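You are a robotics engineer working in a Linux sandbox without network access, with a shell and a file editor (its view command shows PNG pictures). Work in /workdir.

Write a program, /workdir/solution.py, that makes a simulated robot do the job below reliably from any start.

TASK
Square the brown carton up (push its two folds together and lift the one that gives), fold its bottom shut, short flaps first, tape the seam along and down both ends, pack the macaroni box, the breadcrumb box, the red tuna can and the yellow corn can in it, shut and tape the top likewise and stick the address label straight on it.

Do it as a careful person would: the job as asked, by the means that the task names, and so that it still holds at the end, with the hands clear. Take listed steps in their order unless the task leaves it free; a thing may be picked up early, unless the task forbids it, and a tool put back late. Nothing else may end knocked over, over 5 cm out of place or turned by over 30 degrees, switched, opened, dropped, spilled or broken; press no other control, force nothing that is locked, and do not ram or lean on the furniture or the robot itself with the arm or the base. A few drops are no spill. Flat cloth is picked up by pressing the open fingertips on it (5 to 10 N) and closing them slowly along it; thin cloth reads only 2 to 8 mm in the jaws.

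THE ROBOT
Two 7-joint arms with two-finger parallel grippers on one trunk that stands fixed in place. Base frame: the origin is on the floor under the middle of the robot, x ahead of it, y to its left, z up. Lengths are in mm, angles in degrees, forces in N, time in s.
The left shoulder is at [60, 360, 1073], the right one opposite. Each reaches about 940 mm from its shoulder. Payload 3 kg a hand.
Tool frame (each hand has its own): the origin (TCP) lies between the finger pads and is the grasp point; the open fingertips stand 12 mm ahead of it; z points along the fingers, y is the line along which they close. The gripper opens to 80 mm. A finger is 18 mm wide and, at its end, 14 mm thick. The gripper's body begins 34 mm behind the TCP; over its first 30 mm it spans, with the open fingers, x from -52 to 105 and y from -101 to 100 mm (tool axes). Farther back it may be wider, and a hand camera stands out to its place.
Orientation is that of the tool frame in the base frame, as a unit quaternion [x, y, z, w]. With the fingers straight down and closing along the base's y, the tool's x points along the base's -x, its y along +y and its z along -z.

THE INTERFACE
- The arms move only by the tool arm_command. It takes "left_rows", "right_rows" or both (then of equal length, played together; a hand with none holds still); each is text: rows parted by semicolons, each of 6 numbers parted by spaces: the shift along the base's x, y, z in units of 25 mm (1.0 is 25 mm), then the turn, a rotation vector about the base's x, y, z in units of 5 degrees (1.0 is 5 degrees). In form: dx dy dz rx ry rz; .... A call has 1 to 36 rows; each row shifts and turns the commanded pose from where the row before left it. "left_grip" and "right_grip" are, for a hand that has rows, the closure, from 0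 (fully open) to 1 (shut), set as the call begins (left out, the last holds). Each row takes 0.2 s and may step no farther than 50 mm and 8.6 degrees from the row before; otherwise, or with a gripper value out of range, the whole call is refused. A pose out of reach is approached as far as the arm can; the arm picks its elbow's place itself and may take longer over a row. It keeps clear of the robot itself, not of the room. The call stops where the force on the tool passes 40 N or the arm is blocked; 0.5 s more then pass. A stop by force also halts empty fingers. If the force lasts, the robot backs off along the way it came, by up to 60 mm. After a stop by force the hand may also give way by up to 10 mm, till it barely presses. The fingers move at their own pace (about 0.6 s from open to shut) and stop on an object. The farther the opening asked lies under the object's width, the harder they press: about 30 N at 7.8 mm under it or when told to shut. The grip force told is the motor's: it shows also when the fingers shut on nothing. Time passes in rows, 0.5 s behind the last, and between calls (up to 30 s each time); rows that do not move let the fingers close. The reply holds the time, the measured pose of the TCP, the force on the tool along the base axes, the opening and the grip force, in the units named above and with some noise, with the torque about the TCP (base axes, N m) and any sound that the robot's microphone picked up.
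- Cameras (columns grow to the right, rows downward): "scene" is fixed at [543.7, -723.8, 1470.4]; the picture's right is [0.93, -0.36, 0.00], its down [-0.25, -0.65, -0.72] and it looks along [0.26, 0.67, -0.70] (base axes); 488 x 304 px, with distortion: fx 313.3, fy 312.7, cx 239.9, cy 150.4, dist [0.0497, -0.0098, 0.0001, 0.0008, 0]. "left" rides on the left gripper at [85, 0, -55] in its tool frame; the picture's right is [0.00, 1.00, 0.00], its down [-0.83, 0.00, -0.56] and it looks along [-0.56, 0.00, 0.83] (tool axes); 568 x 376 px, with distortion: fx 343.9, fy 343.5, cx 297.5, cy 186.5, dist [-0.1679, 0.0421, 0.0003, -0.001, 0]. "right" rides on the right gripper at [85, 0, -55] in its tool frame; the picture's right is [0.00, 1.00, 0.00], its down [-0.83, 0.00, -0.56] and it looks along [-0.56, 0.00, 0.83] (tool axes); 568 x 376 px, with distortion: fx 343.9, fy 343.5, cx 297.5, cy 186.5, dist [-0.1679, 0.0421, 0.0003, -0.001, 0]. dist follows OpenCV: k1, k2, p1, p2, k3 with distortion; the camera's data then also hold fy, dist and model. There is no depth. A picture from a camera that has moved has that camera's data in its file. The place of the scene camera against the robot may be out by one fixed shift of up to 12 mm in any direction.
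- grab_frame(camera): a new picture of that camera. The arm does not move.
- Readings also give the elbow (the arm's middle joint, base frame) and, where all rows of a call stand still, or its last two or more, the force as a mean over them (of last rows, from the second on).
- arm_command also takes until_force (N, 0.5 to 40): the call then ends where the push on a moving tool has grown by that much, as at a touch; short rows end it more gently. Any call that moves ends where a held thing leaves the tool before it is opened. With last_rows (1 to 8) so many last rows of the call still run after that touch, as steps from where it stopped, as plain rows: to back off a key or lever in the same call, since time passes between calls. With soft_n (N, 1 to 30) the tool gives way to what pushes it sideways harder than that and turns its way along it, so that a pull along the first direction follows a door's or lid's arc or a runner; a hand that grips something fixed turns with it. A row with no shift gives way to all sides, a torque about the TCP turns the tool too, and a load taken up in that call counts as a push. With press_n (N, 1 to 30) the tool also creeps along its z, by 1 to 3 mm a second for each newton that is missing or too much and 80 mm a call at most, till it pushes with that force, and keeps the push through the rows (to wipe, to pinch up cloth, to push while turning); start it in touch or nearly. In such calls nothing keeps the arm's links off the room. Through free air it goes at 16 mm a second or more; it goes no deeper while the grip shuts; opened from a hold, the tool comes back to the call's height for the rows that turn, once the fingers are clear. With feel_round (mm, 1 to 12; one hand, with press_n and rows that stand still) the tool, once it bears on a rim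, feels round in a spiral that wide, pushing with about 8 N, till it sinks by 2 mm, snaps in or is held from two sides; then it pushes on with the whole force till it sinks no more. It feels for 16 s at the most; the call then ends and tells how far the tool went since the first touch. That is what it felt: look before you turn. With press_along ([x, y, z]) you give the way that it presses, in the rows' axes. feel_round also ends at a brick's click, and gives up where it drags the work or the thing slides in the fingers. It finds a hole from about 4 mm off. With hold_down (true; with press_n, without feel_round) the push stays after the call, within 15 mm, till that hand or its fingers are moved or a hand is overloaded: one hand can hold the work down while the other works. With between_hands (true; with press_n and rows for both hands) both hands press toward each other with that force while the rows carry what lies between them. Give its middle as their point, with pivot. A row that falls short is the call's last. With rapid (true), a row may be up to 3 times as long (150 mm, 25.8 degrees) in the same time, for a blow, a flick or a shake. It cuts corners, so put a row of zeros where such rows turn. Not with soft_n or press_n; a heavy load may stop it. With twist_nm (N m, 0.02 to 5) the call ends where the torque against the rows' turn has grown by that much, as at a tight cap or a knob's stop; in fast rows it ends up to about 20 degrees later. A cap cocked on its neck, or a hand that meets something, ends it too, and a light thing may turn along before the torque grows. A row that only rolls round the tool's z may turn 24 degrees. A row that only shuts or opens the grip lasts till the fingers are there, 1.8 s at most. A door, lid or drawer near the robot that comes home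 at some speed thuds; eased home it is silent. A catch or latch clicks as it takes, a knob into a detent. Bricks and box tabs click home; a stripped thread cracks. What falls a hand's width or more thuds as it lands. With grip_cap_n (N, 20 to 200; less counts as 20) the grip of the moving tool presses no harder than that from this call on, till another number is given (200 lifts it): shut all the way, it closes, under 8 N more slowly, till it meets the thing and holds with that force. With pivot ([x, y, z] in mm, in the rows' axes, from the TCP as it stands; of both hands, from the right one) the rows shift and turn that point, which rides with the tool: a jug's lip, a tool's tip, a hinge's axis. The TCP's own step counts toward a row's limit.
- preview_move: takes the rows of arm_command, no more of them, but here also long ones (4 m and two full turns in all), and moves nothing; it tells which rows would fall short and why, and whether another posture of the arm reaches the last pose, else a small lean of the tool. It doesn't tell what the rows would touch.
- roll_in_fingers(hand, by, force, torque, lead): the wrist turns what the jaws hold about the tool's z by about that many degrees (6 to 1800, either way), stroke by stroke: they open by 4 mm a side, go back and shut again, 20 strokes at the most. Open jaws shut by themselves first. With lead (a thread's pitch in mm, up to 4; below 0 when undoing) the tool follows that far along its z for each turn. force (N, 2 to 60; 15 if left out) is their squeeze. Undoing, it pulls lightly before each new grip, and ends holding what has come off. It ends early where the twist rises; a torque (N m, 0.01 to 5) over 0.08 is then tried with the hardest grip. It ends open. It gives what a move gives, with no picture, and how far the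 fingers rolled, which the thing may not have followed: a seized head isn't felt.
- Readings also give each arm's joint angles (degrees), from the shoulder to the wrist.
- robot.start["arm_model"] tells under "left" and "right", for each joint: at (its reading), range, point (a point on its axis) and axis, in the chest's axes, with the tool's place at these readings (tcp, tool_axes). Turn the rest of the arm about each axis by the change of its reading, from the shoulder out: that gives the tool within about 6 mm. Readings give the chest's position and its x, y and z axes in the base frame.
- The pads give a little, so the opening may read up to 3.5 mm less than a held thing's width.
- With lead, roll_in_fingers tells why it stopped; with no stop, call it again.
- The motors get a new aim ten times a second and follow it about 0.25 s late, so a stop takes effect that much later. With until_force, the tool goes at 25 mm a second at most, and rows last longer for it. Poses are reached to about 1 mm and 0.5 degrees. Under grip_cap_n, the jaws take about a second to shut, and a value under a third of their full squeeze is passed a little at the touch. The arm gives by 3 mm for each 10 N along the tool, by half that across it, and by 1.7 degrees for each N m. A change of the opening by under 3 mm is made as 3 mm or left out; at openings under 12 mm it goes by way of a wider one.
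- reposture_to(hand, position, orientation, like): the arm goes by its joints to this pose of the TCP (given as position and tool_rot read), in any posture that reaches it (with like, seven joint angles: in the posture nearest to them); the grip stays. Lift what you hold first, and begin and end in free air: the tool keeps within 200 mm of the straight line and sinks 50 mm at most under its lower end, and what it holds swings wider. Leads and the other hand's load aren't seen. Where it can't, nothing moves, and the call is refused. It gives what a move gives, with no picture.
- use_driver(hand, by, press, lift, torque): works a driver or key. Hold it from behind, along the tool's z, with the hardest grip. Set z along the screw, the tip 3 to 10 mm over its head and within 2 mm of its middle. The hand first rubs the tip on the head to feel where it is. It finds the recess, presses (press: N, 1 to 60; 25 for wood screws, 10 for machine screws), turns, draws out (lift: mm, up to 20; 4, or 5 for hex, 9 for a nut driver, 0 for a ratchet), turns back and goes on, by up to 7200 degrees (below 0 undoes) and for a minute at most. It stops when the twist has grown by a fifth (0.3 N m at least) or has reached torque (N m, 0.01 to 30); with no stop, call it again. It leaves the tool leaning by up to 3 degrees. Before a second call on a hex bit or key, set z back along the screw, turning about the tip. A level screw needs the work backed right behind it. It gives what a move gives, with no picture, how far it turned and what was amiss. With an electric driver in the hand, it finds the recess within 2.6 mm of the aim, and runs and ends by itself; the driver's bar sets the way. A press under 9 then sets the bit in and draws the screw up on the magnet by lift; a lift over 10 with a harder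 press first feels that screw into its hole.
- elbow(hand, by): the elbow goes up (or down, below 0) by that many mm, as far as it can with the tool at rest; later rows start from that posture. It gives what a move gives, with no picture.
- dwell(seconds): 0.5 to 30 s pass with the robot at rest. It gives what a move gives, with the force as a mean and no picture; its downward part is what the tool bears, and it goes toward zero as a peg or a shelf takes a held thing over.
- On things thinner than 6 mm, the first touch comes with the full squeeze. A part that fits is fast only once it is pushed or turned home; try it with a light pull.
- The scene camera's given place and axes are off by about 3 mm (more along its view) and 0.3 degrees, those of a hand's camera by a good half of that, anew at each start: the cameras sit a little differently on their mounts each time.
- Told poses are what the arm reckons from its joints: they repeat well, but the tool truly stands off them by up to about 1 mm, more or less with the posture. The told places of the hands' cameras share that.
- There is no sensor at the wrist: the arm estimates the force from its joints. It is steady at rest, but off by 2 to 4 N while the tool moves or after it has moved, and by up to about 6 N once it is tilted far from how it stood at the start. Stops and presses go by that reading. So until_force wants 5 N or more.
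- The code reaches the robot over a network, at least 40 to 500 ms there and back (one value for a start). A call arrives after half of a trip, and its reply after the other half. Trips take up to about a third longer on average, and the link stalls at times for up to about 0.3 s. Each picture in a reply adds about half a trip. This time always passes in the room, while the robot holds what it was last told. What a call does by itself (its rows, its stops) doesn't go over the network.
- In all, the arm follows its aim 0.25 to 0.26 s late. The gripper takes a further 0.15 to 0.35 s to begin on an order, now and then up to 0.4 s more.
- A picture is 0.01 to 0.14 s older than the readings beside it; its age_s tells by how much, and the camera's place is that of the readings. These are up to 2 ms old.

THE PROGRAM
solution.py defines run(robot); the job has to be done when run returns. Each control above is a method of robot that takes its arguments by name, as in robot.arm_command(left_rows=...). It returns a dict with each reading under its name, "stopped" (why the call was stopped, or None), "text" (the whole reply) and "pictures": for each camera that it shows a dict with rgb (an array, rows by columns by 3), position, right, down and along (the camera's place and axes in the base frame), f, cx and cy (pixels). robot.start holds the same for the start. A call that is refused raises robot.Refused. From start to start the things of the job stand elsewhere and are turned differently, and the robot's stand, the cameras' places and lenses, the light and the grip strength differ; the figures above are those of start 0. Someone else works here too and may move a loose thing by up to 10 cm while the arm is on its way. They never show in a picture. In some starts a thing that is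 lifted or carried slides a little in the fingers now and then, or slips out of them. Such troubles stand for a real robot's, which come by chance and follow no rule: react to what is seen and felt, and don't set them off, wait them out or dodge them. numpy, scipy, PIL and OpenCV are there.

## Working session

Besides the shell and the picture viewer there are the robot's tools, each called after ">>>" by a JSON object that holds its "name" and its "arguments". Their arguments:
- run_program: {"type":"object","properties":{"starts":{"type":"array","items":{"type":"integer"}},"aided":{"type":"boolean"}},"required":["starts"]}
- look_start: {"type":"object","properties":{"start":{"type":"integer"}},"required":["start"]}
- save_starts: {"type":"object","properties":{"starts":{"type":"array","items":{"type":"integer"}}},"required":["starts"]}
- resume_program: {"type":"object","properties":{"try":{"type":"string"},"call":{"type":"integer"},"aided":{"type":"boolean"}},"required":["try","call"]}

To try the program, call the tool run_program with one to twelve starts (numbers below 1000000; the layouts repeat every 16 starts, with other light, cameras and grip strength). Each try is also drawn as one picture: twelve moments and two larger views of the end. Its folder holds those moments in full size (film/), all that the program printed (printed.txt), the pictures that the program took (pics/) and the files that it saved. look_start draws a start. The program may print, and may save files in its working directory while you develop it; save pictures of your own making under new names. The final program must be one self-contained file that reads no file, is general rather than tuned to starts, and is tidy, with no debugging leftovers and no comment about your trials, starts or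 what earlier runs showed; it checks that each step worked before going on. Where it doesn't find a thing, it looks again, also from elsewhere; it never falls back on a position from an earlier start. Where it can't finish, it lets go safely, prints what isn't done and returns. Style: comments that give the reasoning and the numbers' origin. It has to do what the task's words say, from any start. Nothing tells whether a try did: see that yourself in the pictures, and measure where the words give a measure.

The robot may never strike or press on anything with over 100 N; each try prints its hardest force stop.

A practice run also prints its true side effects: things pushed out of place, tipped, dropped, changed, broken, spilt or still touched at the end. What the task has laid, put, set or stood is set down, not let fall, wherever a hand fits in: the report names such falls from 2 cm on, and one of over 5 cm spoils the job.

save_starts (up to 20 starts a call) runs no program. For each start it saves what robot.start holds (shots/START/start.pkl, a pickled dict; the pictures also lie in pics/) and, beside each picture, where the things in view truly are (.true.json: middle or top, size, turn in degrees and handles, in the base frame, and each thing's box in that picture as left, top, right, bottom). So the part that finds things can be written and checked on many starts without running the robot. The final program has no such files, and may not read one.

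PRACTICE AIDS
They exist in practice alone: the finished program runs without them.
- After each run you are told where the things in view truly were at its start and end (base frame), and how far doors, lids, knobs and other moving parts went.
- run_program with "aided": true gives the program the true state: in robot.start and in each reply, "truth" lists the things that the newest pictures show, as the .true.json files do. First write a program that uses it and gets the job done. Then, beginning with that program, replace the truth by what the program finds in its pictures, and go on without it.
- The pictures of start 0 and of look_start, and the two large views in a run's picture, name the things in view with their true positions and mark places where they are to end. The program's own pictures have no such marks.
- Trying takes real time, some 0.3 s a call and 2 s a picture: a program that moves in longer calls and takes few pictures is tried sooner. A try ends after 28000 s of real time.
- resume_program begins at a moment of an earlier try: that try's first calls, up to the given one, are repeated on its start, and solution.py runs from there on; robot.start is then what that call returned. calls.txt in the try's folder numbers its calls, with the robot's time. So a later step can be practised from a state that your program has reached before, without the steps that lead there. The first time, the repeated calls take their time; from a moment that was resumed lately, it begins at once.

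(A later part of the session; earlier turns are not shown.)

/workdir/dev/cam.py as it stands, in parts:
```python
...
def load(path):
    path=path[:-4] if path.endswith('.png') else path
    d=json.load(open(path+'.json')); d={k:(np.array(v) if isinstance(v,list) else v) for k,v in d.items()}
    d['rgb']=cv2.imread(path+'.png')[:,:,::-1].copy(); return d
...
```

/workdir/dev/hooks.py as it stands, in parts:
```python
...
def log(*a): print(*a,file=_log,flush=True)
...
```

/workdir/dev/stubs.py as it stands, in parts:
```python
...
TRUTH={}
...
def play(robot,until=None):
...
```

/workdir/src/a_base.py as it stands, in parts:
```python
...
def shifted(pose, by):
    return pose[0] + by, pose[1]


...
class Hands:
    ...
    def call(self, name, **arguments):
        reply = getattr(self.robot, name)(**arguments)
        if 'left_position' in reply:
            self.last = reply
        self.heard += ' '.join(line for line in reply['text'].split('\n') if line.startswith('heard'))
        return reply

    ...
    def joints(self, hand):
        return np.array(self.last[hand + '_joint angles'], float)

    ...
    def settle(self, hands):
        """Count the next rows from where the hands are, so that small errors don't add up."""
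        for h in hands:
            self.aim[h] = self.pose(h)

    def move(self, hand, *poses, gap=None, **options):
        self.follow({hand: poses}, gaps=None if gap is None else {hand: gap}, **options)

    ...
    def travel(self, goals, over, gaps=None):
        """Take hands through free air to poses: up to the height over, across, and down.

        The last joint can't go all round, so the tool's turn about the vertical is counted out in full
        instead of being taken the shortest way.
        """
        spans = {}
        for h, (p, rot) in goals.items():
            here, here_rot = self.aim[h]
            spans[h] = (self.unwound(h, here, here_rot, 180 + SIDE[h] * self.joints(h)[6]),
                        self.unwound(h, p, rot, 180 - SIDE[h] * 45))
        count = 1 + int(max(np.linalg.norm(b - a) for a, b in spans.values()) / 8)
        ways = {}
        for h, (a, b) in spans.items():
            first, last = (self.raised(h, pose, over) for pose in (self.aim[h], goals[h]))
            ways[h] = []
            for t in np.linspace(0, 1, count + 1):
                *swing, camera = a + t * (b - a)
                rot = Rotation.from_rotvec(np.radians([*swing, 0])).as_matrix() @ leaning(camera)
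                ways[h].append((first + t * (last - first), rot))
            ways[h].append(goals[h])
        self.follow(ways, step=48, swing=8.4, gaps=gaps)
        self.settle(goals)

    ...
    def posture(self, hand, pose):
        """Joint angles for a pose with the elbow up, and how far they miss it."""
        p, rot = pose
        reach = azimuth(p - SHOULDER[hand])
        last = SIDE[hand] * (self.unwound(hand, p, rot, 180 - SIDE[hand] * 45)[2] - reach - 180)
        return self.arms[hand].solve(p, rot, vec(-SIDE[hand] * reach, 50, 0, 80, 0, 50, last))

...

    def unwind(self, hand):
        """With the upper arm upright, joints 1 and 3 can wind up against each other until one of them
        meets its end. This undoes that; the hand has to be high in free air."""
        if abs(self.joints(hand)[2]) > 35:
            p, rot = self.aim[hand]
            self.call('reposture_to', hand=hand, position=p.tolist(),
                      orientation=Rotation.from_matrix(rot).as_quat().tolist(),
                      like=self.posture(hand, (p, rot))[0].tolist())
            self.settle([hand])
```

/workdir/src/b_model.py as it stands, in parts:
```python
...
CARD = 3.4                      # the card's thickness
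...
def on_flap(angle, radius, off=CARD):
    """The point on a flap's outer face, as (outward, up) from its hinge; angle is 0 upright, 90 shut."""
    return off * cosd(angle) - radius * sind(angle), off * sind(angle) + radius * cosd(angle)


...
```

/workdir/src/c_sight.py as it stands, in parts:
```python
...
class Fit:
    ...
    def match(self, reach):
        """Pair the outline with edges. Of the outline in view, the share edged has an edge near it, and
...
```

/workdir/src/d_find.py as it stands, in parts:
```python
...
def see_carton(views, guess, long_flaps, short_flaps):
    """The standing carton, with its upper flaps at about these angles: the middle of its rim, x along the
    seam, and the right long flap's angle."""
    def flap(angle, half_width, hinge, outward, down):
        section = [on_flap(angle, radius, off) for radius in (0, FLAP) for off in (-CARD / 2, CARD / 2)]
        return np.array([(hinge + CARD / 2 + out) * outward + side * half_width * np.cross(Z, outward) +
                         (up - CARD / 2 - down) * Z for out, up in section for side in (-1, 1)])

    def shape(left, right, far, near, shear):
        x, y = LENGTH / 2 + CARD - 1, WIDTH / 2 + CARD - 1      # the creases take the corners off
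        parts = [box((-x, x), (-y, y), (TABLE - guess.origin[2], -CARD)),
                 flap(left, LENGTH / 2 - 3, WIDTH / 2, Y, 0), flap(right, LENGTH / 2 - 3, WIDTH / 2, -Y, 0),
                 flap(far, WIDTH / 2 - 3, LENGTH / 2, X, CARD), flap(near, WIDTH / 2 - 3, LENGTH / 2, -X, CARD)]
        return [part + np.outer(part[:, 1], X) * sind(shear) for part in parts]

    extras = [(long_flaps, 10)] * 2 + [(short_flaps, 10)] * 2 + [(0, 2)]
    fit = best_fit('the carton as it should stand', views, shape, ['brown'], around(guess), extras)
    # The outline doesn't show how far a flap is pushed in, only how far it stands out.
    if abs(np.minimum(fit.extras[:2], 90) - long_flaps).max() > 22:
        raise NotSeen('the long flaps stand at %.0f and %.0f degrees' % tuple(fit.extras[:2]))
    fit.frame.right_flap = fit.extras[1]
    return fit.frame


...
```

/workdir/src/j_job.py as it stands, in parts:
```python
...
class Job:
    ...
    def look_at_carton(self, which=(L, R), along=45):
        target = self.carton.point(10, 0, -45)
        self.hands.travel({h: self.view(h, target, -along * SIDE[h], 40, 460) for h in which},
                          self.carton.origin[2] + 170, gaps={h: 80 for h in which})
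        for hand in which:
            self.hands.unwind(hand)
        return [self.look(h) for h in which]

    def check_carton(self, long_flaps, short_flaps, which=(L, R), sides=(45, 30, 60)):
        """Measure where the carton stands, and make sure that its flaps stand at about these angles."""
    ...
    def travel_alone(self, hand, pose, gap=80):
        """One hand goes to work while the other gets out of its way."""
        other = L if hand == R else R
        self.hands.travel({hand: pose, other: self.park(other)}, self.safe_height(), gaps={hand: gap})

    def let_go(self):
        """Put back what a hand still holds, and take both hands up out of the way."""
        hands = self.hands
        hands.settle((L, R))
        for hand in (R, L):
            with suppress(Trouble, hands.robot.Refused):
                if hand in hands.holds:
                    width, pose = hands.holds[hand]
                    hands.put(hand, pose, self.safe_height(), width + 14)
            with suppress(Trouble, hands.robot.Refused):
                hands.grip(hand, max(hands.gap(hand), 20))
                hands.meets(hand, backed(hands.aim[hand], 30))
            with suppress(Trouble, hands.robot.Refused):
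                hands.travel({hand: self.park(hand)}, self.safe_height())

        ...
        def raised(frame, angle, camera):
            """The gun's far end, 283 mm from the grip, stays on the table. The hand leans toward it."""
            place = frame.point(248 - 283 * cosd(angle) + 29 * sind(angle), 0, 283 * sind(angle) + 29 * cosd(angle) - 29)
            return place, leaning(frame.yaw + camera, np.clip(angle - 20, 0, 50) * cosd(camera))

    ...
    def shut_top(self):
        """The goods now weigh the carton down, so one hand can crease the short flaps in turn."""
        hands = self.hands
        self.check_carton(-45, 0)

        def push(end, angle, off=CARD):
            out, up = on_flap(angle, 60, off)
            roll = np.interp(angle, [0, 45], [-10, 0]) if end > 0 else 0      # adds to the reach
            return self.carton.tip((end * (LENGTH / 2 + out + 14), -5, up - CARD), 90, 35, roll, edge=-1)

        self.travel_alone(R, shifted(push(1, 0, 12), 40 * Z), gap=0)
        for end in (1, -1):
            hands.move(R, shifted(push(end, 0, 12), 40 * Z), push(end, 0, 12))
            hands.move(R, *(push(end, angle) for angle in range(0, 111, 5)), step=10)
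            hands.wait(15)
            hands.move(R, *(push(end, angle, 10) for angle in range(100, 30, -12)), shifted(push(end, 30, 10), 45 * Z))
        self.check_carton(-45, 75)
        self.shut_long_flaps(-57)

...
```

```bash
cd /workdir; cat > dev/qs.py <<'E'
import re,sys,glob,collections,numpy as np
D=collections.defaultdict(list)
for f in glob.glob('/workdir/runs/0[67]3_*/log.txt'):
    for l in open(f):
        m=re.match(r'#\d+ t\d+ ([lr]) (\w+):.* q ((?:-?\d+ ){7})',l)
        if m: D[m[1],m[2]].append([int(x) for x in m[3].split()])
for k in sorted(D):
    q=np.array(D[k]); print(k,len(q),' '.join('%d..%d'%(q[:,i].min(),q[:,i].max()) for i in range(7)))
E
python3 dev/qs.py; python3 - <<'E'
import pickle,glob
s=pickle.load(open(sorted(glob.glob('/workdir/shots/*/start.pkl'))[0],'rb')); print(s['arm_model']['left']['range'],s['arm_model']['right']['range'])
E
```

```text
('l', 'bend_past') 79 71..116 69..87 -63..-21 52..125 -60..33 -10..41 63..119
('l', 'close_in') 15 5..41 43..65 -18..4 38..75 -4..11 54..71 -2..34
('l', 'crease_sh') 76 15..59 21..39 -41..7 94..112 70..99 42..76 47..67
('l', 'from_abov') 141 -29..50 -14..21 -26..56 82..120 -4..13 68..77 13..33
('l', 'hold_shut') 66 19..58 13..48 -8..43 81..119 64..140 -21..14 29..111
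('l', 'lay') 64 10..49 42..66 -17..24 55..93 11..40 31..55 99..117
('l', 'lay_label') 195 16..135 -26..65 -132..0 69..143 -58..28 -28..71 -78..41
('l', 'lift_fold') 105 5..32 37..82 -12..43 36..105 -44..15 33..69 -79..-35
('l', 'look_at_c') 262 -27..152 -23..24 -122..62 79..125 -25..23 59..74 -34..10
('l', 'pack') 129 8..163 -46..63 -121..25 54..99 -31..39 25..71 99..119
('l', 'pick') 236 -37..134 -59..85 -124..54 37..133 -106..59 1..72 -203..112
('l', 'quarter_t') 318 2..54 29..58 -36..29 69..123 62..142 35..100 -80..107
('l', 'run_gun') 64 6..38 30..53 -9..32 79..105 74..101 37..66 40..57
('l', 'shift_goo') 100 -14..46 25..64 -25..47 61..126 -45..1 28..79 -58..23
('l', 'shut_long') 173 -7..45 20..48 -10..33 84..117 64..105 33..81 32..71
('l', 'slide_goo') 5 9..22 56..93 0..27 24..77 -43..-34 1..20 -168..-139
('l', 'spread_lo') 144 -17..43 17..58 -18..52 62..103 -38..16 42..72 -80..-39
('l', 'tape') 64 -1..57 21..48 -12..44 81..113 69..140 -22..72 29..89
('l', 'travel_al') 342 -39..153 -20..67 -147..54 50..144 -57..52 -7..71 -204..108
('r', 'bend_past') 59 -26..55 25..49 -48..15 94..114 -11..44 31..49 46..112
('r', 'close_in') 43 -41..26 32..53 -33..30 68..108 -26..28 45..61 -77..-13
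('r', 'crease_sh') 76 -20..51 21..32 -46..6 106..114 55..89 63..100 40..50
('r', 'drag_cart') 105 -31..64 5..38 -36..43 95..127 -16..66 48..85 -50..116
('r', 'from_abov') 153 -42..50 -21..6 -49..38 101..127 -15..4 68..72 -17..2
('r', 'gun_to_ca') 69 -38..27 18..57 -30..36 46..120 -8..88 11..85 -95..74
('r', 'gun_to_ho') 156 -53..12 23..58 -17..33 83..116 -21..35 9..39 -60..0
('r', 'hold_shut') 33 -41..22 30..42 -24..40 82..100 36..76 66..85 48..67
('r', 'lay') 34 11..38 39..47 -28..3 94..106 54..75 33..52 52..72
('r', 'lay_label') 120 -18..35 -18..44 -39..16 90..132 -12..84 41..68 -20..59
('r', 'lift_fold') 125 -27..44 23..51 -49..12 102..114 -12..45 29..49 46..98
('r', 'look_at_c') 295 -59..79 -33..18 -52..64 85..134 -24..23 59..82 -96..-10
('r', 'pack') 255 0..47 16..46 -37..21 95..115 40..94 8..61 22..89
('r', 'pick') 330 -34..32 51..90 -39..57 24..88 -61..72 5..80 -209..109
('r', 'quarter_t') 318 -26..53 27..57 -48..10 74..127 53..136 68..122 -68..98
('r', 'roll') 192 -48..42 -40..63 -20..44 45..169 45..146 45..103 -79..78
('r', 'shift_goo') 177 -18..30 48..75 -43..18 37..80 -24..68 46..86 -91..94
('r', 'shut_long') 210 -45..43 12..57 -30..44 74..114 24..87 37..95 38..86
('r', 'shut_top') 96 1..40 4..49 -24..9 72..138 38..69 30..61 53..85
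('r', 'slide_fla') 168 -18..38 33..51 -29..19 85..114 -22..32 29..45 -16..29
('r', 'slide_goo') 95 -23..19 44..90 -16..41 26..103 -43..5 -16..17 -199..-135
('r', 'spread_lo') 144 -30..43 10..29 -38..37 97..115 -4..33 38..64 -106..-70
('r', 'take_gun') 140 -44..20 34..56 -21..21 81..120 -8..49 8..45 -96..-25
('r', 'tape') 32 -17..53 -34..0 -10..46 139..162 -33..28 14..35 6..71
('r', 'travel_al') 342 -30..65 -19..68 -42..45 46..132 -63..71 -15..81 -208..117
[[-164.0, 164.0], [-99.0, 99.0], [-164.0, 164.0], [6.0, 174.0], [-164.0, 164.0], [-33.0, 179.0], [-209.0, 119.0]] [[-164.0, 164.0], [-99.0, 99.0], [-164.0, 164.0], [6.0, 174.0], [-164.0, 164.0], [-33.0, 179.0], [-209.0, 119.0]]
```

```bash
cd /workdir; grep -E " l .* q 1[0-9][0-9] -" runs/0[67]3_*/log.txt | sed 's/ F .* q / q /; s/runs.//; s/.log.txt//' | cut -c1-130; grep -c reposture runs/073_*/log.txt | tr '\n' ' '; grep -B3 -A3 "q 152 " runs/0[67]3_*/log.txt | grep -v TRUTH| sed 's/ F .* q / q /; s/runs.//; s/.log.txt//' | cut -c1-130
```

```text
063_start107:#54 t131 l look_at_c:908 e1.1/0.2 536.1 19.0 1167.8 q 129 -9 -89 105 -9 68 -2 
073_start104:#234 t581 l travel_al:956 e1.6/0.2 587.3 251.9 866.1 q 153 -20 -147 144 -15 -7 -193 
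073_start104:#236 t585 l pick:1010 e0.8/0.1 611.9 208.9 818.7 q 128 -53 -122 125 -102 23 -128 
073_start104:#237 t587 l pick:1011 e0.8/0.2 626.7 183.1 787.6 q 134 -59 -124 119 -106 25 -125 
073_start104:#238 t589 l pick:1011 e1.1/0.2 626.7 183.0 788.0 q 134 -59 -124 119 -106 25 -125 
073_start104:#239 t591 l pick:1013 e0.4/0.2 593.8 242.2 866.1 q 117 -45 -116 133 -92 20 -136 
073_start104:#241 t600 l pack:1649 e21.6/14.0 684.8 -54.2 1005.2 q 163 -46 -121 94 -31 35 118 left hand out of reach, approached a
073_start106:#351 t879 l look_at_c:932 e0.5/0.3 539.7 -30.9 1116.4 q 152 -23 -103 102 -25 67 10 
073_start107:#66 t157 l look_at_c:932 e1.4/0.3 535.0 17.8 1167.1 q 130 -12 -88 105 -12 69 0 
073_start112:#340 t882 l look_at_c:932 e1.3/0.4 558.0 13.3 1115.1 q 144 -20 -102 105 -21 65 4 
073_start114:#330 t890 l look_at_c:932 e1.6/0.2 545.2 10.0 1114.8 q 145 -12 -105 108 -12 62 0 
runs/073_start101/log.txt:4 runs/073_start102/log.txt:3 runs/073_start104/log.txt:3 runs/073_start105/log.txt:2 runs/073_start106/log.txt:5 runs/073_start107/log.txt:3 runs/073_start112/log.txt:3 runs/073_start113/log.txt:3 runs/073_start114/log.txt:3 runs/073_start115/log.txt:5 073_start106-#348 t870 r lay_label:1779 e0.5/0.0 634.9 -145.1 912.2 q 10 24 0 115 69 56 49 
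073_start106-#349 t872 r lay_label:1780 e0.9/0.3 634.9 -145.0 868.2 q 9 29 0 114 72 54 45 
073_start106-#350 t873 r lay_label:1781 e1.2/0.2 634.6 -144.4 911.3 q 9 24 0 115 69 56 49 
073_start106:#351 t879 l look_at_c:932 e0.5/0.3 539.7 -30.9 1116.4 q 152 -23 -103 102 -25 67 10 
073_start106-#351 t879 r look_at_c:932 e1.4/0.3 538.4 -320.9 1116.4 q 8 -16 -4 130 3 60 -42 
073_start106-#352 t883 l reposture_to 539.3 -30.7 1116.3 q 38 7 0 103 0 63 -5 
073_start106-#353 pic left
```

```bash
cd /workdir; python3 - <<'E'
import re
def sub(f,a,b):
    s=open(f).read(); assert s.count(a)==1,(f,a,s.count(a)); open(f,'w').write(s.replace(a,b))
A='src/a_base.py'; J='src/j_job.py'
sub(A,'''        spans = {}
        for h, (p, rot) in goals.items():
''','''        spans = {}
        for h, (p, rot) in goals.items():
            self.unwind(h, 75)
''')
sub(A,'''    def unwind(self, hand):
        """With the upper arm upright, joints 1 and 3 can wind up against each other until one of them
        meets its end. This undoes that; the hand has to be high in free air."""
        if abs(self.joints(hand)[2]) > 35:
            p, rot = self.aim[hand]
            self.call('reposture_to', hand=hand, position=p.tolist(),
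                      orientation=Rotation.from_matrix(rot).as_quat().tolist(),
                      like=self.posture(hand, (p, rot))[0].tolist())
            self.settle([hand])
''','''    def unwind(self, hand, limit):
        """With the upper arm upright, joints 1 and 3 can wind up against each other until one of them
        meets its end. Past the limit this undoes that, high up, since the hand swings wide meanwhile."""
        if abs(self.joints(hand)[2]) > limit:
            p, rot = pose = self.raised(hand, self.aim[hand], 1100), self.aim[hand][1]
            with suppress(Stopped):
                self.move(hand, pose)
            with suppress(self.robot.Refused):
                self.call('reposture_to', hand=hand, position=p.tolist(),
                          orientation=Rotation.from_matrix(rot).as_quat().tolist(),
                          like=self.posture(hand, pose)[0].tolist())
            self.settle([hand])
''')
sub(J,"self.hands.unwind(hand)","self.hands.unwind(hand, 25)")
E
grep -l "SEE goods" runs/0[4-7]*/log.txt | wc -l
# did anyone move things?  (a close look that differs from the last by > 20 mm without a pick in between)
python3 - <<'E'
import re,glob,numpy as np
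for f in sorted(glob.glob('/workdir/runs/0[5-7][0-9]_*/log.txt')):
    last={}; busy=False; prev=''
    for l in open(f):
        if 'TRUTH' in l:
            for n,x,y,z in re.findall(r'(address label|breadcrumb box|macaroni box|red tuna can|yellow corn can|red tape gun|label feeder) \[(-?\d+), (-?\d+), (-?\d+)\]',l):
                p=np.array([int(x),int(y),int(z)])
                if n in last and np.linalg.norm(p-last[n][0])>15 and not last[n][1]: print(f.split('/')[-2],prev[:22],n,last[n][0],p)
                last[n]=[p,False]
        elif l.startswith('#'):
            prev=l.strip()
            m=re.match(r'#\d+ t\d+ [lr] (\w+):',l)
            if m and m[1] not in('travel_al','from_abov','look_at_c','close_in'):
                for k in last: last[k][1]=True
E
```

```text
53
```

```bash
cd /workdir; python3 - <<'E'
import re,glob,numpy as np
for f in sorted(glob.glob('/workdir/runs/0[4-7][0-9]_*/log.txt')):
    last={}; prev=''; hand={}
    for l in open(f):
        if 'TRUTH' in l:
            for n,x,y,z in re.findall(r'(address label|breadcrumb box|macaroni box|red tuna can|yellow corn can|red tape gun|label feeder) \[(-?\d+), (-?\d+), (-?\d+)\]',l):
                p=np.array([int(x),int(y),int(z)])
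                if n in last and np.linalg.norm(p-last[n][0])>15 and last[n][1]>70: print(f.split('/')[-2],prev[:22],n,last[n][0],p,int(last[n][1]))
                last[n]=[p,999]
        elif l.startswith('#'):
            prev=l.strip()
            m=re.match(r'#\d+ t\d+ [lr] (\w+):\d+ e\S+ (\S+) (\S+) (\S+)',l)
            if m:
                q=np.array([float(m[i]) for i in (2,3,4)])
                for k in last: last[k][1]=min(last[k][1],np.linalg.norm(q-last[k][0]) if 'gun' not in k else np.linalg.norm(q-last[k][0])-60)
E
```

```text
041_start4 #178 pic right red tape gun [ 857 -173 1120] [ 746 -696  779] 80
041_start4 #207 pic right red tape gun [ 869 -183 1118] [ 747 -697  779] 77
041_start7 #286 pic left breadcrumb box [ 671 -171  771] [ 650 -172  770] 100
041_start7 #286 pic left macaroni box [ 752 -166  777] [ 730 -167  777] 78
041_start7 #286 pic left red tuna can [ 671 -201  807] [ 650 -203  806] 79
041_start7 #286 pic left yellow corn can [ 673 -138  809] [ 652 -139  808] 85
046_start19 #292 pic left breadcrumb box [674 -22 771] [652 -21 770] 101
046_start19 #292 pic left macaroni box [754 -19 777] [732 -19 777] 78
046_start19 #292 pic left red tuna can [672 -53 807] [650 -52 806] 79
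046_start19 #292 pic left yellow corn can [675  13 808] [653  13 808] 87
046_start21 #283 pic left breadcrumb box [ 670 -171  771] [ 666 -291  771] 168
046_start21 #283 pic left macaroni box [ 750 -163  777] [ 745 -282  777] 188
046_start21 #283 pic left red tuna can [ 669 -204  807] [ 664 -324  807] 120
046_start21 #305 pic left breadcrumb box [ 666 -291  771] [ 670 -172  771] 121
046_start21 #305 pic left macaroni box [ 745 -282  777] [ 749 -164  777] 138
046_start21 #305 pic left red tuna can [ 664 -324  807] [ 668 -205  807] 92
046_start21 #334 pic left breadcrumb box [ 669 -172  771] [ 647 -172  770] 101
046_start21 #334 pic left macaroni box [ 749 -164  777] [ 727 -165  777] 79
046_start21 #334 pic left red tuna can [ 668 -204  807] [ 645 -205  806] 79
046_start21 #334 pic left yellow corn can [ 671 -138  808] [ 649 -139  808] 87
047_start21 #158 pic right red tape gun [ 746 -595  779] [ 745 -596  926] 999
047_start21 #161 pic right red tape gun [ 745 -596  926] [ 850 -173 1030] 999
047_start21 #186 pic right red tape gun [ 851 -177 1022] [ 754 -595  779] 431
047_start21 #197 pic right red tape gun [ 754 -595  779] [ 754 -596  928] 999
047_start21 #200 pic right red tape gun [ 754 -596  928] [ 850 -174 1029] 999
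047_start21 #225 pic right red tape gun [ 851 -180 1022] [ 763 -594  779] 425
047_start21 #236 pic right red tape gun [ 764 -594  779] [ 763 -595  925] 999
047_start21 #239 pic right red tape gun [ 763 -595  925] [ 850 -167 1032] 999
048_start16 #272 pic left breadcrumb box [ 676 -128  771] [ 694 -127  770] 103
048_start16 #272 pic left macaroni box [ 755 -121  777] [ 773 -119  777] 77
048_start16 #272 pic left red tuna can [ 675 -157  807] [ 693 -156  806] 80
048_start16 #272 pic left yellow corn can [678 -93 808] [696 -92 808] 88
048_start21 #142 pic left red tape gun [ 747 -596  779] [ 769 -328  815] 84
048_start22 #308 pic left breadcrumb box [ 673 -123  771] [ 651 -123  770] 101
048_start22 #308 pic left macaroni box [ 751 -121  777] [ 729 -121  777] 78
048_start22 #308 pic left red tuna can [ 671 -153  807] [ 649 -153  806] 78
048_start22 #308 pic left yellow corn can [675 -89 809] [653 -88 808] 87
054_start1 #331 pic left breadcrumb box [ 675 -170  771] [ 695 -169  770] 102
054_start1 #331 pic left macaroni box [ 755 -166  777] [ 775 -164  777] 77
054_start1 #331 pic left red tuna can [ 676 -200  807] [ 696 -199  806] 80
054_start1 #331 pic left yellow corn can [ 678 -135  808] [ 698 -134  808] 88
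054_start13 #284 pic left breadcrumb box [ 674 -171  771] [ 689 -169  770] 103
054_start13 #284 pic left macaroni box [ 754 -168  777] [ 769 -166  777] 76
054_start13 #284 pic left red tuna can [ 673 -204  807] [ 688 -203  806] 80
054_start13 #284 pic left yellow corn can [ 675 -140  808] [ 690 -138  808] 87
054_start14 #262 pic left breadcrumb box [ 672 -170  771] [ 696 -169  770] 104
054_start14 #262 pic left macaroni box [ 754 -164  777] [ 778 -162  777] 78
054_start14 #262 pic left red tuna can [ 671 -202  807] [ 695 -200  806] 80
054_start14 #262 pic left yellow corn can [ 673 -137  808] [ 696 -136  808] 88
054_start4 #276 pic left breadcrumb box [ 672 -186  771] [ 690 -185  770] 104
054_start4 #276 pic left macaroni box [ 754 -182  777] [ 772 -181  777] 77
054_start4 #276 pic left red tuna can [ 672 -220  807] [ 690 -219  806] 81
054_start4 #276 pic left yellow corn can [ 675 -153  808] [ 692 -153  808] 90
054_start8 #270 pic left breadcrumb box [673 -43 770] [654 -44 770] 101
054_start8 #270 pic left macaroni box [753 -37 777] [735 -38 777] 77
054_start8 #270 pic left red tuna can [672 -73 807] [653 -74 806] 79
054_start8 #270 pic left yellow corn can [675 -10 808] [657 -11 808] 87
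054_start9 #310 pic left breadcrumb box [ 672 -168  771] [ 690 -167  770] 104
054_start9 #310 pic left macaroni box [ 751 -164  777] [ 769 -163  777] 77
054_start9 #310 pic left red tuna can [ 673 -197  807] [ 691 -197  806] 81
054_start9 #310 pic left yellow corn can [ 676 -135  808] [ 693 -134  808] 90
060_start1 #289 pic left breadcrumb box [ 676 -171  771] [ 656 -171  770] 102
060_start1 #289 pic left macaroni box [ 755 -168  777] [ 735 -168  777] 78
060_start1 #289 pic left red tuna can [ 674 -200  807] [ 654 -200  806] 79
060_start1 #289 pic left yellow corn can [ 679 -136  808] [ 659 -137  808] 88
060_start10 #289 pic left breadcrumb box [ 680 -173  771] [ 699 -171  770] 103
060_start10 #289 pic left macaroni box [ 756 -166  777] [ 775 -164  777] 77
060_start10 #289 pic left red tuna can [ 680 -207  807] [ 699 -206  806] 81
060_start10 #289 pic left yellow corn can [ 680 -140  808] [ 699 -139  808] 87
060_start11 #243 pic left breadcrumb box [ 671 -119  771] [ 686 -117  770] 102
060_start11 #243 pic left macaroni box [ 752 -111  777] [ 767 -109  777] 76
060_start11 #243 pic left red tuna can [ 670 -151  807] [ 685 -150  806] 80
060_start11 #243 pic left yellow corn can [673 -87 808] [688 -86 808] 87
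060_start14 #275 pic left breadcrumb box [ 676 -170  770] [ 692 -169  770] 103
060_start14 #275 pic left macaroni box [ 757 -166  777] [ 773 -164  777] 77
060_start14 #275 pic left red tuna can [ 676 -202  807] [ 692 -201  806] 79
060_start14 #275 pic left yellow corn can [ 676 -138  808] [ 692 -137  808] 86
060_start16 #272 pic left breadcrumb box [ 675 -128  771] [ 697 -127  770] 105
060_start16 #272 pic left macaroni box [ 755 -122  777] [ 777 -120  777] 78
060_start16 #272 pic left red tuna can [ 675 -158  807] [ 697 -157  806] 80
060_start16 #272 pic left yellow corn can [677 -96 808] [699 -95 808] 88
060_start22 #309 pic left breadcrumb box [ 674 -125  771] [ 652 -125  770] 103
060_start22 #309 pic left macaroni box [ 751 -121  777] [ 729 -122  777] 79
060_start22 #309 pic left red tuna can [ 673 -158  807] [ 651 -159  806] 81
060_start22 #309 pic left yellow corn can [675 -91 808] [652 -92 808] 89
063_start100 #256 pic left breadcrumb box [ 669 -187  771] [ 667 -308  771] 166
063_start100 #256 pic left macaroni box [ 749 -181  777] [ 746 -301  777] 184
063_start100 #278 pic left breadcrumb box [ 667 -308  771] [ 668 -188  771] 120
063_start100 #278 pic left macaroni box [ 746 -301  777] [ 748 -181  777] 137
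063_start103 #279 pic left breadcrumb box [ 670 -172  771] [ 652 -173  770] 101
063_start103 #279 pic left macaroni box [ 751 -167  777] [ 733 -167  777] 78
063_start103 #279 pic left red tuna can [ 669 -202  807] [ 651 -203  806] 79
063_start103 #279 pic left yellow corn can [ 672 -139  808] [ 654 -140  808] 87
063_start107 #264 pic left breadcrumb box [ 668 -124  770] [ 650 -124  770] 102
063_start107 #264 pic left macaroni box [ 748 -117  777] [ 729 -117  777] 78
063_start107 #264 pic left red tuna can [ 667 -157  806] [ 649 -157  806] 80
063_start107 #264 pic left yellow corn can [669 -92 808] [651 -92 808] 86
063_start108 #283 pic left breadcrumb box [ 673 -171  771] [ 692 -170  770] 104
063_start108 #283 pic left macaroni box [ 754 -166  777] [ 773 -164  777] 77
063_start108 #283 pic left red tuna can [ 672 -202  807] [ 692 -201  806] 80
063_start108 #283 pic left yellow corn can [ 675 -136  808] [ 693 -136  808] 90
063_start109 #275 pic left breadcrumb box [ 666 -168  771] [ 649 -168  770] 102
063_start109 #275 pic left macaroni box [ 747 -163  777] [ 731 -164  777] 78
063_start109 #275 pic left red tuna can [ 665 -201  807] [ 648 -201  806] 79
063_start109 #275 pic left yellow corn can [ 666 -137  808] [ 650 -137  808] 85
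063_start111 #318 pic left breadcrumb box [ 674 -166  771] [ 689 -165  770] 103
063_start111 #318 pic left macaroni box [ 754 -163  777] [ 769 -162  777] 76
063_start111 #318 pic left yellow corn can [ 676 -136  808] [ 691 -135  808] 87
070_start107 #156 pic scene red tape gun [ 754 -573  789] [ 822 -520  920] 216
070_start107 #159 pic scene red tape gun [ 822 -520  920] [ 852 -514  957] 120
070_start107 #161 pic scene red tape gun [ 852 -514  957] [ 705 -502  783] 275
072_start107 #175 pic right breadcrumb box [ 825 -273  767] [ 834 -248  767] 247
072_start107 #175 pic right macaroni box [ 826 -274  804] [ 836 -245  804] 243
073_start101 #267 pic left breadcrumb box [ 671 -170  771] [ 689 -170  770] 104
073_start101 #267 pic left macaroni box [ 750 -166  777] [ 767 -165  777] 77
073_start101 #267 pic left red tuna can [ 670 -203  807] [ 688 -202  806] 80
073_start101 #267 pic left yellow corn can [ 672 -137  808] [ 689 -137  808] 89
073_start102 #254 pic left breadcrumb box [ 674 -128  770] [ 692 -126  770] 105
073_start102 #254 pic left macaroni box [ 755 -121  777] [ 773 -119  777] 78
073_start102 #254 pic left red tuna can [ 673 -162  806] [ 691 -160  806] 82
073_start102 #254 pic left yellow corn can [675 -97 808] [693 -95 808] 87
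073_start105 #278 pic left breadcrumb box [ 674 -170  771] [ 690 -169  770] 103
073_start105 #278 pic left macaroni box [ 754 -165  777] [ 771 -163  777] 77
073_start105 #278 pic left red tuna can [ 673 -203  807] [ 689 -202  806] 80
073_start105 #278 pic left yellow corn can [ 675 -139  808] [ 691 -137  808] 88
073_start107 #255 pic left breadcrumb box [ 661 -121  771] [ 640 -122  770] 102
073_start107 #255 pic left macaroni box [ 745 -115  777] [ 724 -116  777] 80
073_start107 #255 pic left red tuna can [ 660 -155  807] [ 639 -156  806] 79
073_start107 #255 pic left yellow corn can [663 -91 808] [642 -92 808] 87
073_start112 #271 pic left breadcrumb box [ 674 -130  771] [ 690 -130  770] 102
073_start112 #271 pic left macaroni box [ 753 -124  777] [ 770 -123  777] 76
073_start112 #271 pic left red tuna can [ 673 -159  807] [ 689 -158  806] 79
073_start112 #271 pic left yellow corn can [676 -94 809] [692 -93 808] 87
073_start113 #287 pic left breadcrumb box [ 674 -169  771] [ 690 -169  770] 100
073_start113 #287 pic left macaroni box [ 747 -167  777] [ 763 -165  777] 75
073_start113 #287 pic left red tuna can [ 678 -202  807] [ 694 -202  806] 81
073_start114 #261 pic left breadcrumb box [ 662 -128  770] [ 677 -127  770] 105
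073_start114 #261 pic left macaroni box [ 746 -126  777] [ 761 -124  777] 77
073_start114 #261 pic left red tuna can [ 661 -162  807] [ 676 -161  806] 80
073_start114 #261 pic left yellow corn can [662 -99 808] [677 -98 808] 87
073_start115 #282 pic left breadcrumb box [670 -19 771] [650 -18 770] 102
073_start115 #282 pic left macaroni box [750 -17 777] [730 -17 777] 78
073_start115 #282 pic left red tuna can [668 -49 807] [647 -49 806] 79
073_start115 #282 pic left yellow corn can [672  15 808] [652  16 808] 87
```

```bash
cd /workdir; for s in 107 101; do awk '/STEP 13/,/STEP 14/' runs/073_start$s/log.txt | sed 's/ T [-0-9. ]* g/ g/; s/ q [-0-9 ]*/ /' | grep -v " pic " | sed -E '/TRUTH/{s/.*(left t [-0-9]*).*(right t [-0-9]*).*/   \1 \2/}' | cut -c1-130 | head -30; done
```

```text
STEP 13 shut the top
#242 t582 l look_at_c:932 e1.0/0.3 530.2 16.5 1116.4 F -0.9 0.3 0.5 g80.0 
#242 t582 r look_at_c:932 e0.4/0.5 529.7 -273.6 1116.0 F -1.6 -0.5 -0.2 g79.8 
   left t 0 right t -1
   left t 0 right t -1
SEE carton  [ 664.7 -127.6  854.5] y-1.4 [-45.  -43.7  -0.7  -2.1  -1.8] q0.95/0.99/425 ERR [-0.3 -1.1  0. ] 0.6
#245 t588 r travel_al:956 e0.4/0.2 798.1 -135.1 965.6 F -1.8 0.3 0.6 g0.0 
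#245 t588 l travel_al:956 e1.3/0.4 519.0 214.3 1099.4 F -1.0 0.0 0.1 g80.0 
#246 t589 r shut_top:1719 e0.9/0.3 797.2 -135.7 925.5 F -2.1 0.9 0.0 g0.0 
#247 t594 r shut_top:1720 e5.0/0.2 729.9 -133.3 853.6 F -4.4 1.3 8.8 g0.0 
#249 t612 r shut_top:1722 e0.9/0.4 765.5 -134.6 968.4 F -2.4 0.1 1.2 g0.0 
#250 t614 r shut_top:1719 e11.1/0.9 529.5 -128.3 937.1 F -3.4 2.2 25.8 g0.0 
#251 t620 r shut_top:1720 e1.9/0.2 597.9 -130.3 850.6 F 0.0 -0.5 4.2 g0.0 
#253 t638 r shut_top:1722 e1.5/0.1 561.1 -128.9 969.1 F -1.7 1.9 0.1 g0.0 
#254 t642 l look_at_c:932 e0.8/0.4 530.0 18.0 1115.9 F -0.1 0.5 0.1 g80.0 
#254 t642 r look_at_c:932 e1.4/0.1 529.0 -273.2 1117.4 F -1.3 1.1 -0.1 g79.5 
   left t 74 right t 64
   left t 74 right t 64
SEE carton  [ 643.4 -128.8  854.5] y-1.5 [-45.1 -43.2  79.   72.5  -1.7] q0.96/0.99/414 ERR [-0.6 -1.3  0. ] 0.5
#257 t648 l shut_long:1400 e0.9/0.3 603.8 56.2 925.7 F -2.0 -1.0 -1.3 g80.0 
#257 t648 r shut_long:1400 e0.8/0.4 643.3 -130.9 1000.2 F -1.5 0.9 -0.7 g79.5 
#258 t649 l shut_long:1402 e0.8/0.3 602.4 27.6 875.1 F -1.9 -0.5 -0.4 g80.0 
#258 t649 r shut_long:1402 e0.5/0.2 643.2 -131.8 924.2 F -1.7 1.3 1.1 g79.5 
#259 t651 r shut_long:1403 e1.0/0.3 642.5 -131.2 857.0 F -3.0 1.0 5.2 g79.8 
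#260 t657 l shut_long:1404 e2.6/0.1 599.3 -84.0 894.8 F -1.3 0.0 5.0 g80.0 
#261 t659 r shut_long:1405 e0.5/0.2 642.2 -156.1 989.3 F -1.8 1.1 0.3 g79.5 
#262 t662 l shut_long:1406 e5.4/0.2 598.7 -97.1 869.0 F -3.0 -1.3 9.1 g80.0 
#263 t664 r shut_long:1407 e0.5/0.5 708.9 -286.5 874.1 F -3.3 1.9 1.3 g0.0 
#264 t671 r shut_long:1408 e2.9/0.5 712.9 -161.4 870.5 F -2.6 1.2 5.2 g0.0 
#265 t674 l shut_long:1409 e0.4/0.3 600.3 -60.2 917.9 F -1.5 0.1 -1.2 g80.0 
STEP 13 shut the top
#254 t634 l look_at_c:932 e0.9/0.2 538.4 -30.6 1116.3 F -0.3 -0.6 0.4 g80.1 
#254 t634 r look_at_c:932 e0.7/0.4 538.3 -321.2 1116.1 F 0.5 0.5 -0.3 g80.1 
   left t 0 right t -1
   left t 0 right t -1
SEE carton  [ 673.4 -176.4  854.5] y-1.7 [-45.5 -44.5   0.2  -1.3  -2.1] q0.97/0.99/430 ERR [-0.6 -1.4  0. ] 0.3
#257 t640 r travel_al:956 e0.6/0.3 806.1 -184.7 965.8 F 0.9 2.8 -0.5 g0.0 
#257 t640 l travel_al:956 e1.1/0.3 521.1 165.3 1099.9 F 1.1 -1.6 1.4 g80.1 
#258 t641 r shut_top:1719 e1.4/0.1 806.8 -184.9 927.3 F 1.0 5.0 2.6 g0.0 
#259 t646 r shut_top:1720 e3.1/0.5 739.4 -182.8 851.8 F -2.5 1.9 6.1 g0.0 
#261 t664 r shut_top:1722 e0.3/0.4 775.3 -184.1 968.1 F 0.7 5.1 0.2 g0.0 
#262 t666 r shut_top:1719 e0.8/0.1 537.3 -176.6 926.9 F -0.9 4.6 -0.9 g0.0 
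#263 t672 r shut_top:1720 e6.8/0.4 609.3 -179.8 855.1 F 1.8 4.6 12.1 g0.0 
#265 t690 r shut_top:1722 e0.8/0.4 570.8 -178.3 968.7 F -0.3 4.7 -1.6 g0.0 
#266 t695 l look_at_c:932 e1.3/0.3 536.9 -31.5 1115.9 F 0.6 -0.3 -2.1 g80.1 
#266 t695 r look_at_c:932 e1.7/0.3 538.6 -323.0 1117.3 F -2.4 1.5 -0.4 g80.1 
   left t 71 right t 78
   left t 71 right t 78
SEE carton  [ 690.7 -175.8  854.5] y-1.0 [-45.3 -44.2  87.8  75.   -2. ] q0.97/0.99/399 ERR [-1.3 -1.3  0. ] -0.0
#269 t701 l shut_long:1400 e0.8/0.3 648.8 9.0 925.6 F 0.7 -0.2 1.0 g80.1 
#269 t701 r shut_long:1400 e1.3/0.3 690.3 -177.3 1000.2 F -0.7 3.2 1.0 g80.1 
#270 t702 l shut_long:1402 e0.8/0.3 648.8 -19.9 874.6 F 0.4 -1.0 0.9 g80.1 
#270 t702 r shut_long:1402 e0.8/0.1 690.5 -179.0 924.7 F 1.6 3.5 0.0 g80.1 
#271 t704 r shut_long:1403 e1.1/0.2 691.0 -178.8 857.4 F 2.9 2.5 4.0 g80.1 
#272 t710 l shut_long:1404 e3.2/0.3 646.5 -130.8 895.8 F 1.8 0.2 7.2 g80.1 
#273 t712 r shut_long:1405 e0.9/0.3 690.2 -203.9 988.9 F 0.1 2.9 -1.3 g80.1 
#274 t715 l shut_long:1406 e5.3/0.5 646.1 -144.6 868.9 F 1.3 -2.1 10.9 g80.1 
#275 t717 r shut_long:1407 e2.1/0.4 757.7 -333.1 876.5 F 2.1 7.5 2.6 g0.0 
#276 t724 r shut_long:1408 e2.4/0.4 760.6 -208.5 870.4 F 3.2 6.8 4.9 g0.0 
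#277 t726 l shut_long:1409 e0.8/0.3 646.7 -107.8 917.7 F 0.4 1.1 0.4 g80.1 
```

```bash
cd /workdir; python3 - <<'E'
def sub(f,a,b):
    s=open(f).read(); assert s.count(a)==1,(f,a,s.count(a)); open(f,'w').write(s.replace(a,b))
J='src/j_job.py'; D='src/d_find.py'
sub(J,'''        hands = self.hands
        self.check_carton(-45, 0)

        def push(end, angle, off=CARD):
            out, up = on_flap(angle, 60, off)
''','''        hands = self.hands

        def push(end, angle, off=CARD):
            out, up = on_flap(angle, np.interp(angle, [0, 50], [71, 55]), off)      # rubbing, as on the long flaps
''')
sub(J,'''        self.travel_alone(R, shifted(push(1, 0, 12), 40 * Z), gap=0)
        for end in (1, -1):
            hands.move(R, shifted(push(end, 0, 12), 40 * Z), push(end, 0, 12))
''','''        for end, short_flaps in ((1, (0, 0)), (-1, (75, 0))):
            self.check_carton(-45, short_flaps)
            self.travel_alone(R, push(end, 0, 14), gap=0)
''')
sub(D,'''    """The standing carton, with its upper flaps at about these angles: the middle of its rim, x along the
    seam, and the right long flap's angle."""''','''    """The standing carton, with its upper flaps at about these angles (the short ones may differ: far, near).
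    Gives the middle of its rim, x along the seam, and the right long flap's angle."""''')
sub(D,"[(short_flaps, 10)] * 2 + [(0, 2)]","[(angle, 10) for angle in np.broadcast_to(short_flaps, 2)] + [(0, 2)]")
E
cat > dev/m1.py <<'E'
def run(robot): play(robot,13)
E
dev/b m1.py 73_107 s13
```

```text
073_start107 MARK s13 call 241 real 768
```

>>> {"name": "resume_program", "arguments": {"try": "073_start107", "call": 241, "aided": true}}

```text
start 107: the program ran to its end; ended at 689 s after 29 calls; force stops 0; side effects: kit carton back top is still touched; kit carton front top is still touched; picture: runs/074_start107/film.png
truly, at the start (base frame, mm): brown carton middle [723.0, -125.0, 752.0], turned -90.0 degrees; macaroni box middle [917.0, -98.0, 770.0], turned 162.0 degrees; brown carton inside top [678.0, -125.0, 828.0], turned -90.0 degrees; breadcrumb box middle [922.0, -239.0, 767.0], turned 145.0 degrees; red tuna can middle [578.0, 109.0, 769.0], turned 2.0 degrees; yellow corn can middle [645.0, 199.0, 771.0], turned 38.0 degrees; address label middle [848.0, 145.0, 825.0], turned -90.0 degrees; brown carton back bottom flap middle [634.0, -275.0, 761.0], turned to 0.0 degrees (shut 90.0, open 0.0); brown carton front bottom flap middle [634.0, -125.0, 752.0], turned to 0.0 degrees (shut 90.0, open 0.0); brown carton right bottom flap middle [638.0, -310.0, 754.0], turned to -0.0 degrees (shut 90.0, open 0.0); brown carton left bottom flap middle [638.0, -90.0, 758.0], turned to 0.0 degrees (shut 90.0, open 0.0); brown carton back wall middle [723.0, -275.0, 761.0], turned to 178.0 degrees (shut 90.0, open 0.0); brown carton right wall middle [723.0, -311.0, 754.0], turned to 2.0 degrees (shut 90.0, open 0.0); brown carton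 left wall middle [723.0, -90.0, 758.0], turned to 2.0 degrees (shut 90.0, open 0.0); brown carton back top flap middle [812.0, -275.0, 761.0], turned to 0.0 degrees (shut 90.0, open 0.0); brown carton right top flap middle [808.0, -310.0, 754.0], turned to -0.0 degrees (shut 90.0, open 0.0)
truly, at the end (base frame, mm): brown carton middle [666.0, -203.0, 802.0], turned 178.0 degrees; macaroni box middle [744.0, -115.0, 777.0], turned -91.0 degrees; breadcrumb box middle [661.0, -121.0, 770.0], turned 88.0 degrees; red tuna can middle [659.0, -155.0, 806.0], turned 0.0 degrees; yellow corn can middle [662.0, -91.0, 808.0], turned 37.0 degrees; address label middle [848.0, 145.0, 825.0], turned -90.0 degrees; brown carton right top flap middle [591.0, -123.0, 849.0], turned to 90.0 degrees (shut 90.0, open 0.0); brown carton right wall middle [553.0, -124.0, 802.0], turned to 87.4 degrees (shut 90.0, open 0.0); brown carton back top flap middle [663.0, -88.0, 853.0], turned to 90.3 degrees (shut 90.0, open 0.0); brown carton front top flap middle [667.0, -165.0, 853.0], turned to 90.3 degrees (shut 90.0, open 0.0); brown carton right bottom flap middle [591.0, -123.0, 755.0], turned to 89.7 degrees (shut 90.0, open 0.0); brown carton back wall middle [664.0, -50.0, 802.0], turned to 92.6 degrees (shut 90.0, open 0.0); brown carton back bottom flap middle [663.0, -88.0, 752.0], turned to 90.0 degrees (shut 90.0, open 0.0); brown carton left top flap middle [738.0, -130.0, 849.0], turned to 90.0 degrees (shut 90.0, open 0.0); brown carton left bottom flap middle [738.0, -130.0, 755.0], turned to 89.7 degrees (shut 90.0, open 0.0); brown carton left wall middle [777.0, -129.0, 802.0], turned to 87.4 degrees (shut 90.0, open 0.0)
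truly, parts that move: brown carton back bottom flap turns from 90 (shut) to 0 (open) degrees: 0 at the start, -62.6 to 90.3 on the way, 90 at the end; brown carton front bottom flap turns from 90 (shut) to 0 (open) degrees: 0 at the start, -62.9 to 90.3 on the way, 90 at the end; brown carton right bottom flap turns from 90 (shut) to 0 (open) degrees: -0 at the start, -1.5 to 126.3 on the way, 89.7 at the end; brown carton left bottom flap turns from 90 (shut) to 0 (open) degrees: 0 at the start, 0 to 127.8 on the way, 89.7 at the end; brown carton back wall turns from 90 (shut) to 0 (open) degrees: 178 at the start, 45 to 178 on the way, 92.6 at the end; brown carton right wall turns from 90 (shut) to 0 (open) degrees: 2 at the start, 2 to 135 on the way, 87.4 at the end; brown carton left wall turns from 90 (shut) to 0 (open) degrees: 2 at the start, 2 to 135 on the way, 87.4 at the end; brown carton back top flap turns from 90 (shut) to 0 (open) degrees: 0 at the start, -82.2 to 90.3 on the way, 90.3 at the end
```

```bash
cd /workdir; cat > dev/top <<'E'
#!/bin/bash
d=$(ls -d /workdir/runs/$1* | head -1)
awk '/STEP 13/,/STEP 14/' $d/log.txt | sed 's/ T [-0-9. ]* g/ g/; s/ q [-0-9 ]*/ /' | grep -v " pic \|look_at\|travel_al" | sed -E '/TRUTH/{s/.*(left t [-0-9]*).*(right t [-0-9]*).*/   \1 \2/}' | uniq | cut -c1-130 | head -${2:-30}
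E
chmod +x dev/top; dev/top 074 18
```

```text
STEP 13 shut the top
   left t 0 right t -1
SEE carton  [ 664.7 -127.6  854.5] y-1.4 [-44.8 -43.6  -0.7  -2.3  -1.8] q0.95/0.99/426 ERR [-0.3 -1.1  0. ] 0.6
#246 t594 r shut_top:1723 e2.2/0.4 735.5 -133.8 852.7 F -4.6 1.4 5.9 g0.0 
#248 t612 r shut_top:1725 e0.5/0.3 765.5 -134.2 969.4 F -3.4 0.4 0.6 g0.0 
   left t 68 right t -1
SEE carton  [ 664.9 -127.3  854.5] y-1.4 [-44.6 -43.7  77.8  -1.7  -1.8] q0.96/0.99/421 ERR [-1.1 -0.8  0. ] 0.6
#253 t628 r shut_top:1723 e2.9/0.3 595.2 -130.3 852.9 F 1.0 1.1 5.8 g0.0 
#255 t646 r shut_top:1725 e0.7/0.3 562.2 -129.0 969.2 F -1.9 0.9 0.2 g0.0 
   left t 68 right t 68
SEE carton  [ 663.7 -127.8  854.5] y-1.4 [-44.9 -43.3  80.5  75.   -1.9] q0.95/0.99/408 ERR [-0.3 -1.3  0. ] 0.6
#259 t656 l shut_long:1404 e0.9/0.2 623.5 58.3 925.9 F -1.6 0.0 -1.4 g80.0 
#259 t656 r shut_long:1404 e0.9/0.3 663.8 -131.2 999.5 F -2.5 0.3 1.0 g80.0 
#260 t658 l shut_long:1406 e1.4/0.4 621.4 28.5 874.3 F -2.4 -0.6 -0.5 g80.0 
#260 t658 r shut_long:1406 e0.2/0.4 663.5 -130.3 924.4 F -3.5 -0.1 0.6 g80.0 
#261 t660 r shut_long:1407 e1.5/0.5 663.4 -130.0 857.9 F -2.4 1.2 3.8 g80.0 
#262 t665 l shut_long:1408 e3.1/0.4 619.5 -82.1 895.7 F -1.4 1.6 4.7 g80.0 
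#263 t668 r shut_long:1409 e1.4/0.3 662.2 -154.4 988.8 F -2.7 -0.1 0.4 g80.0 
```

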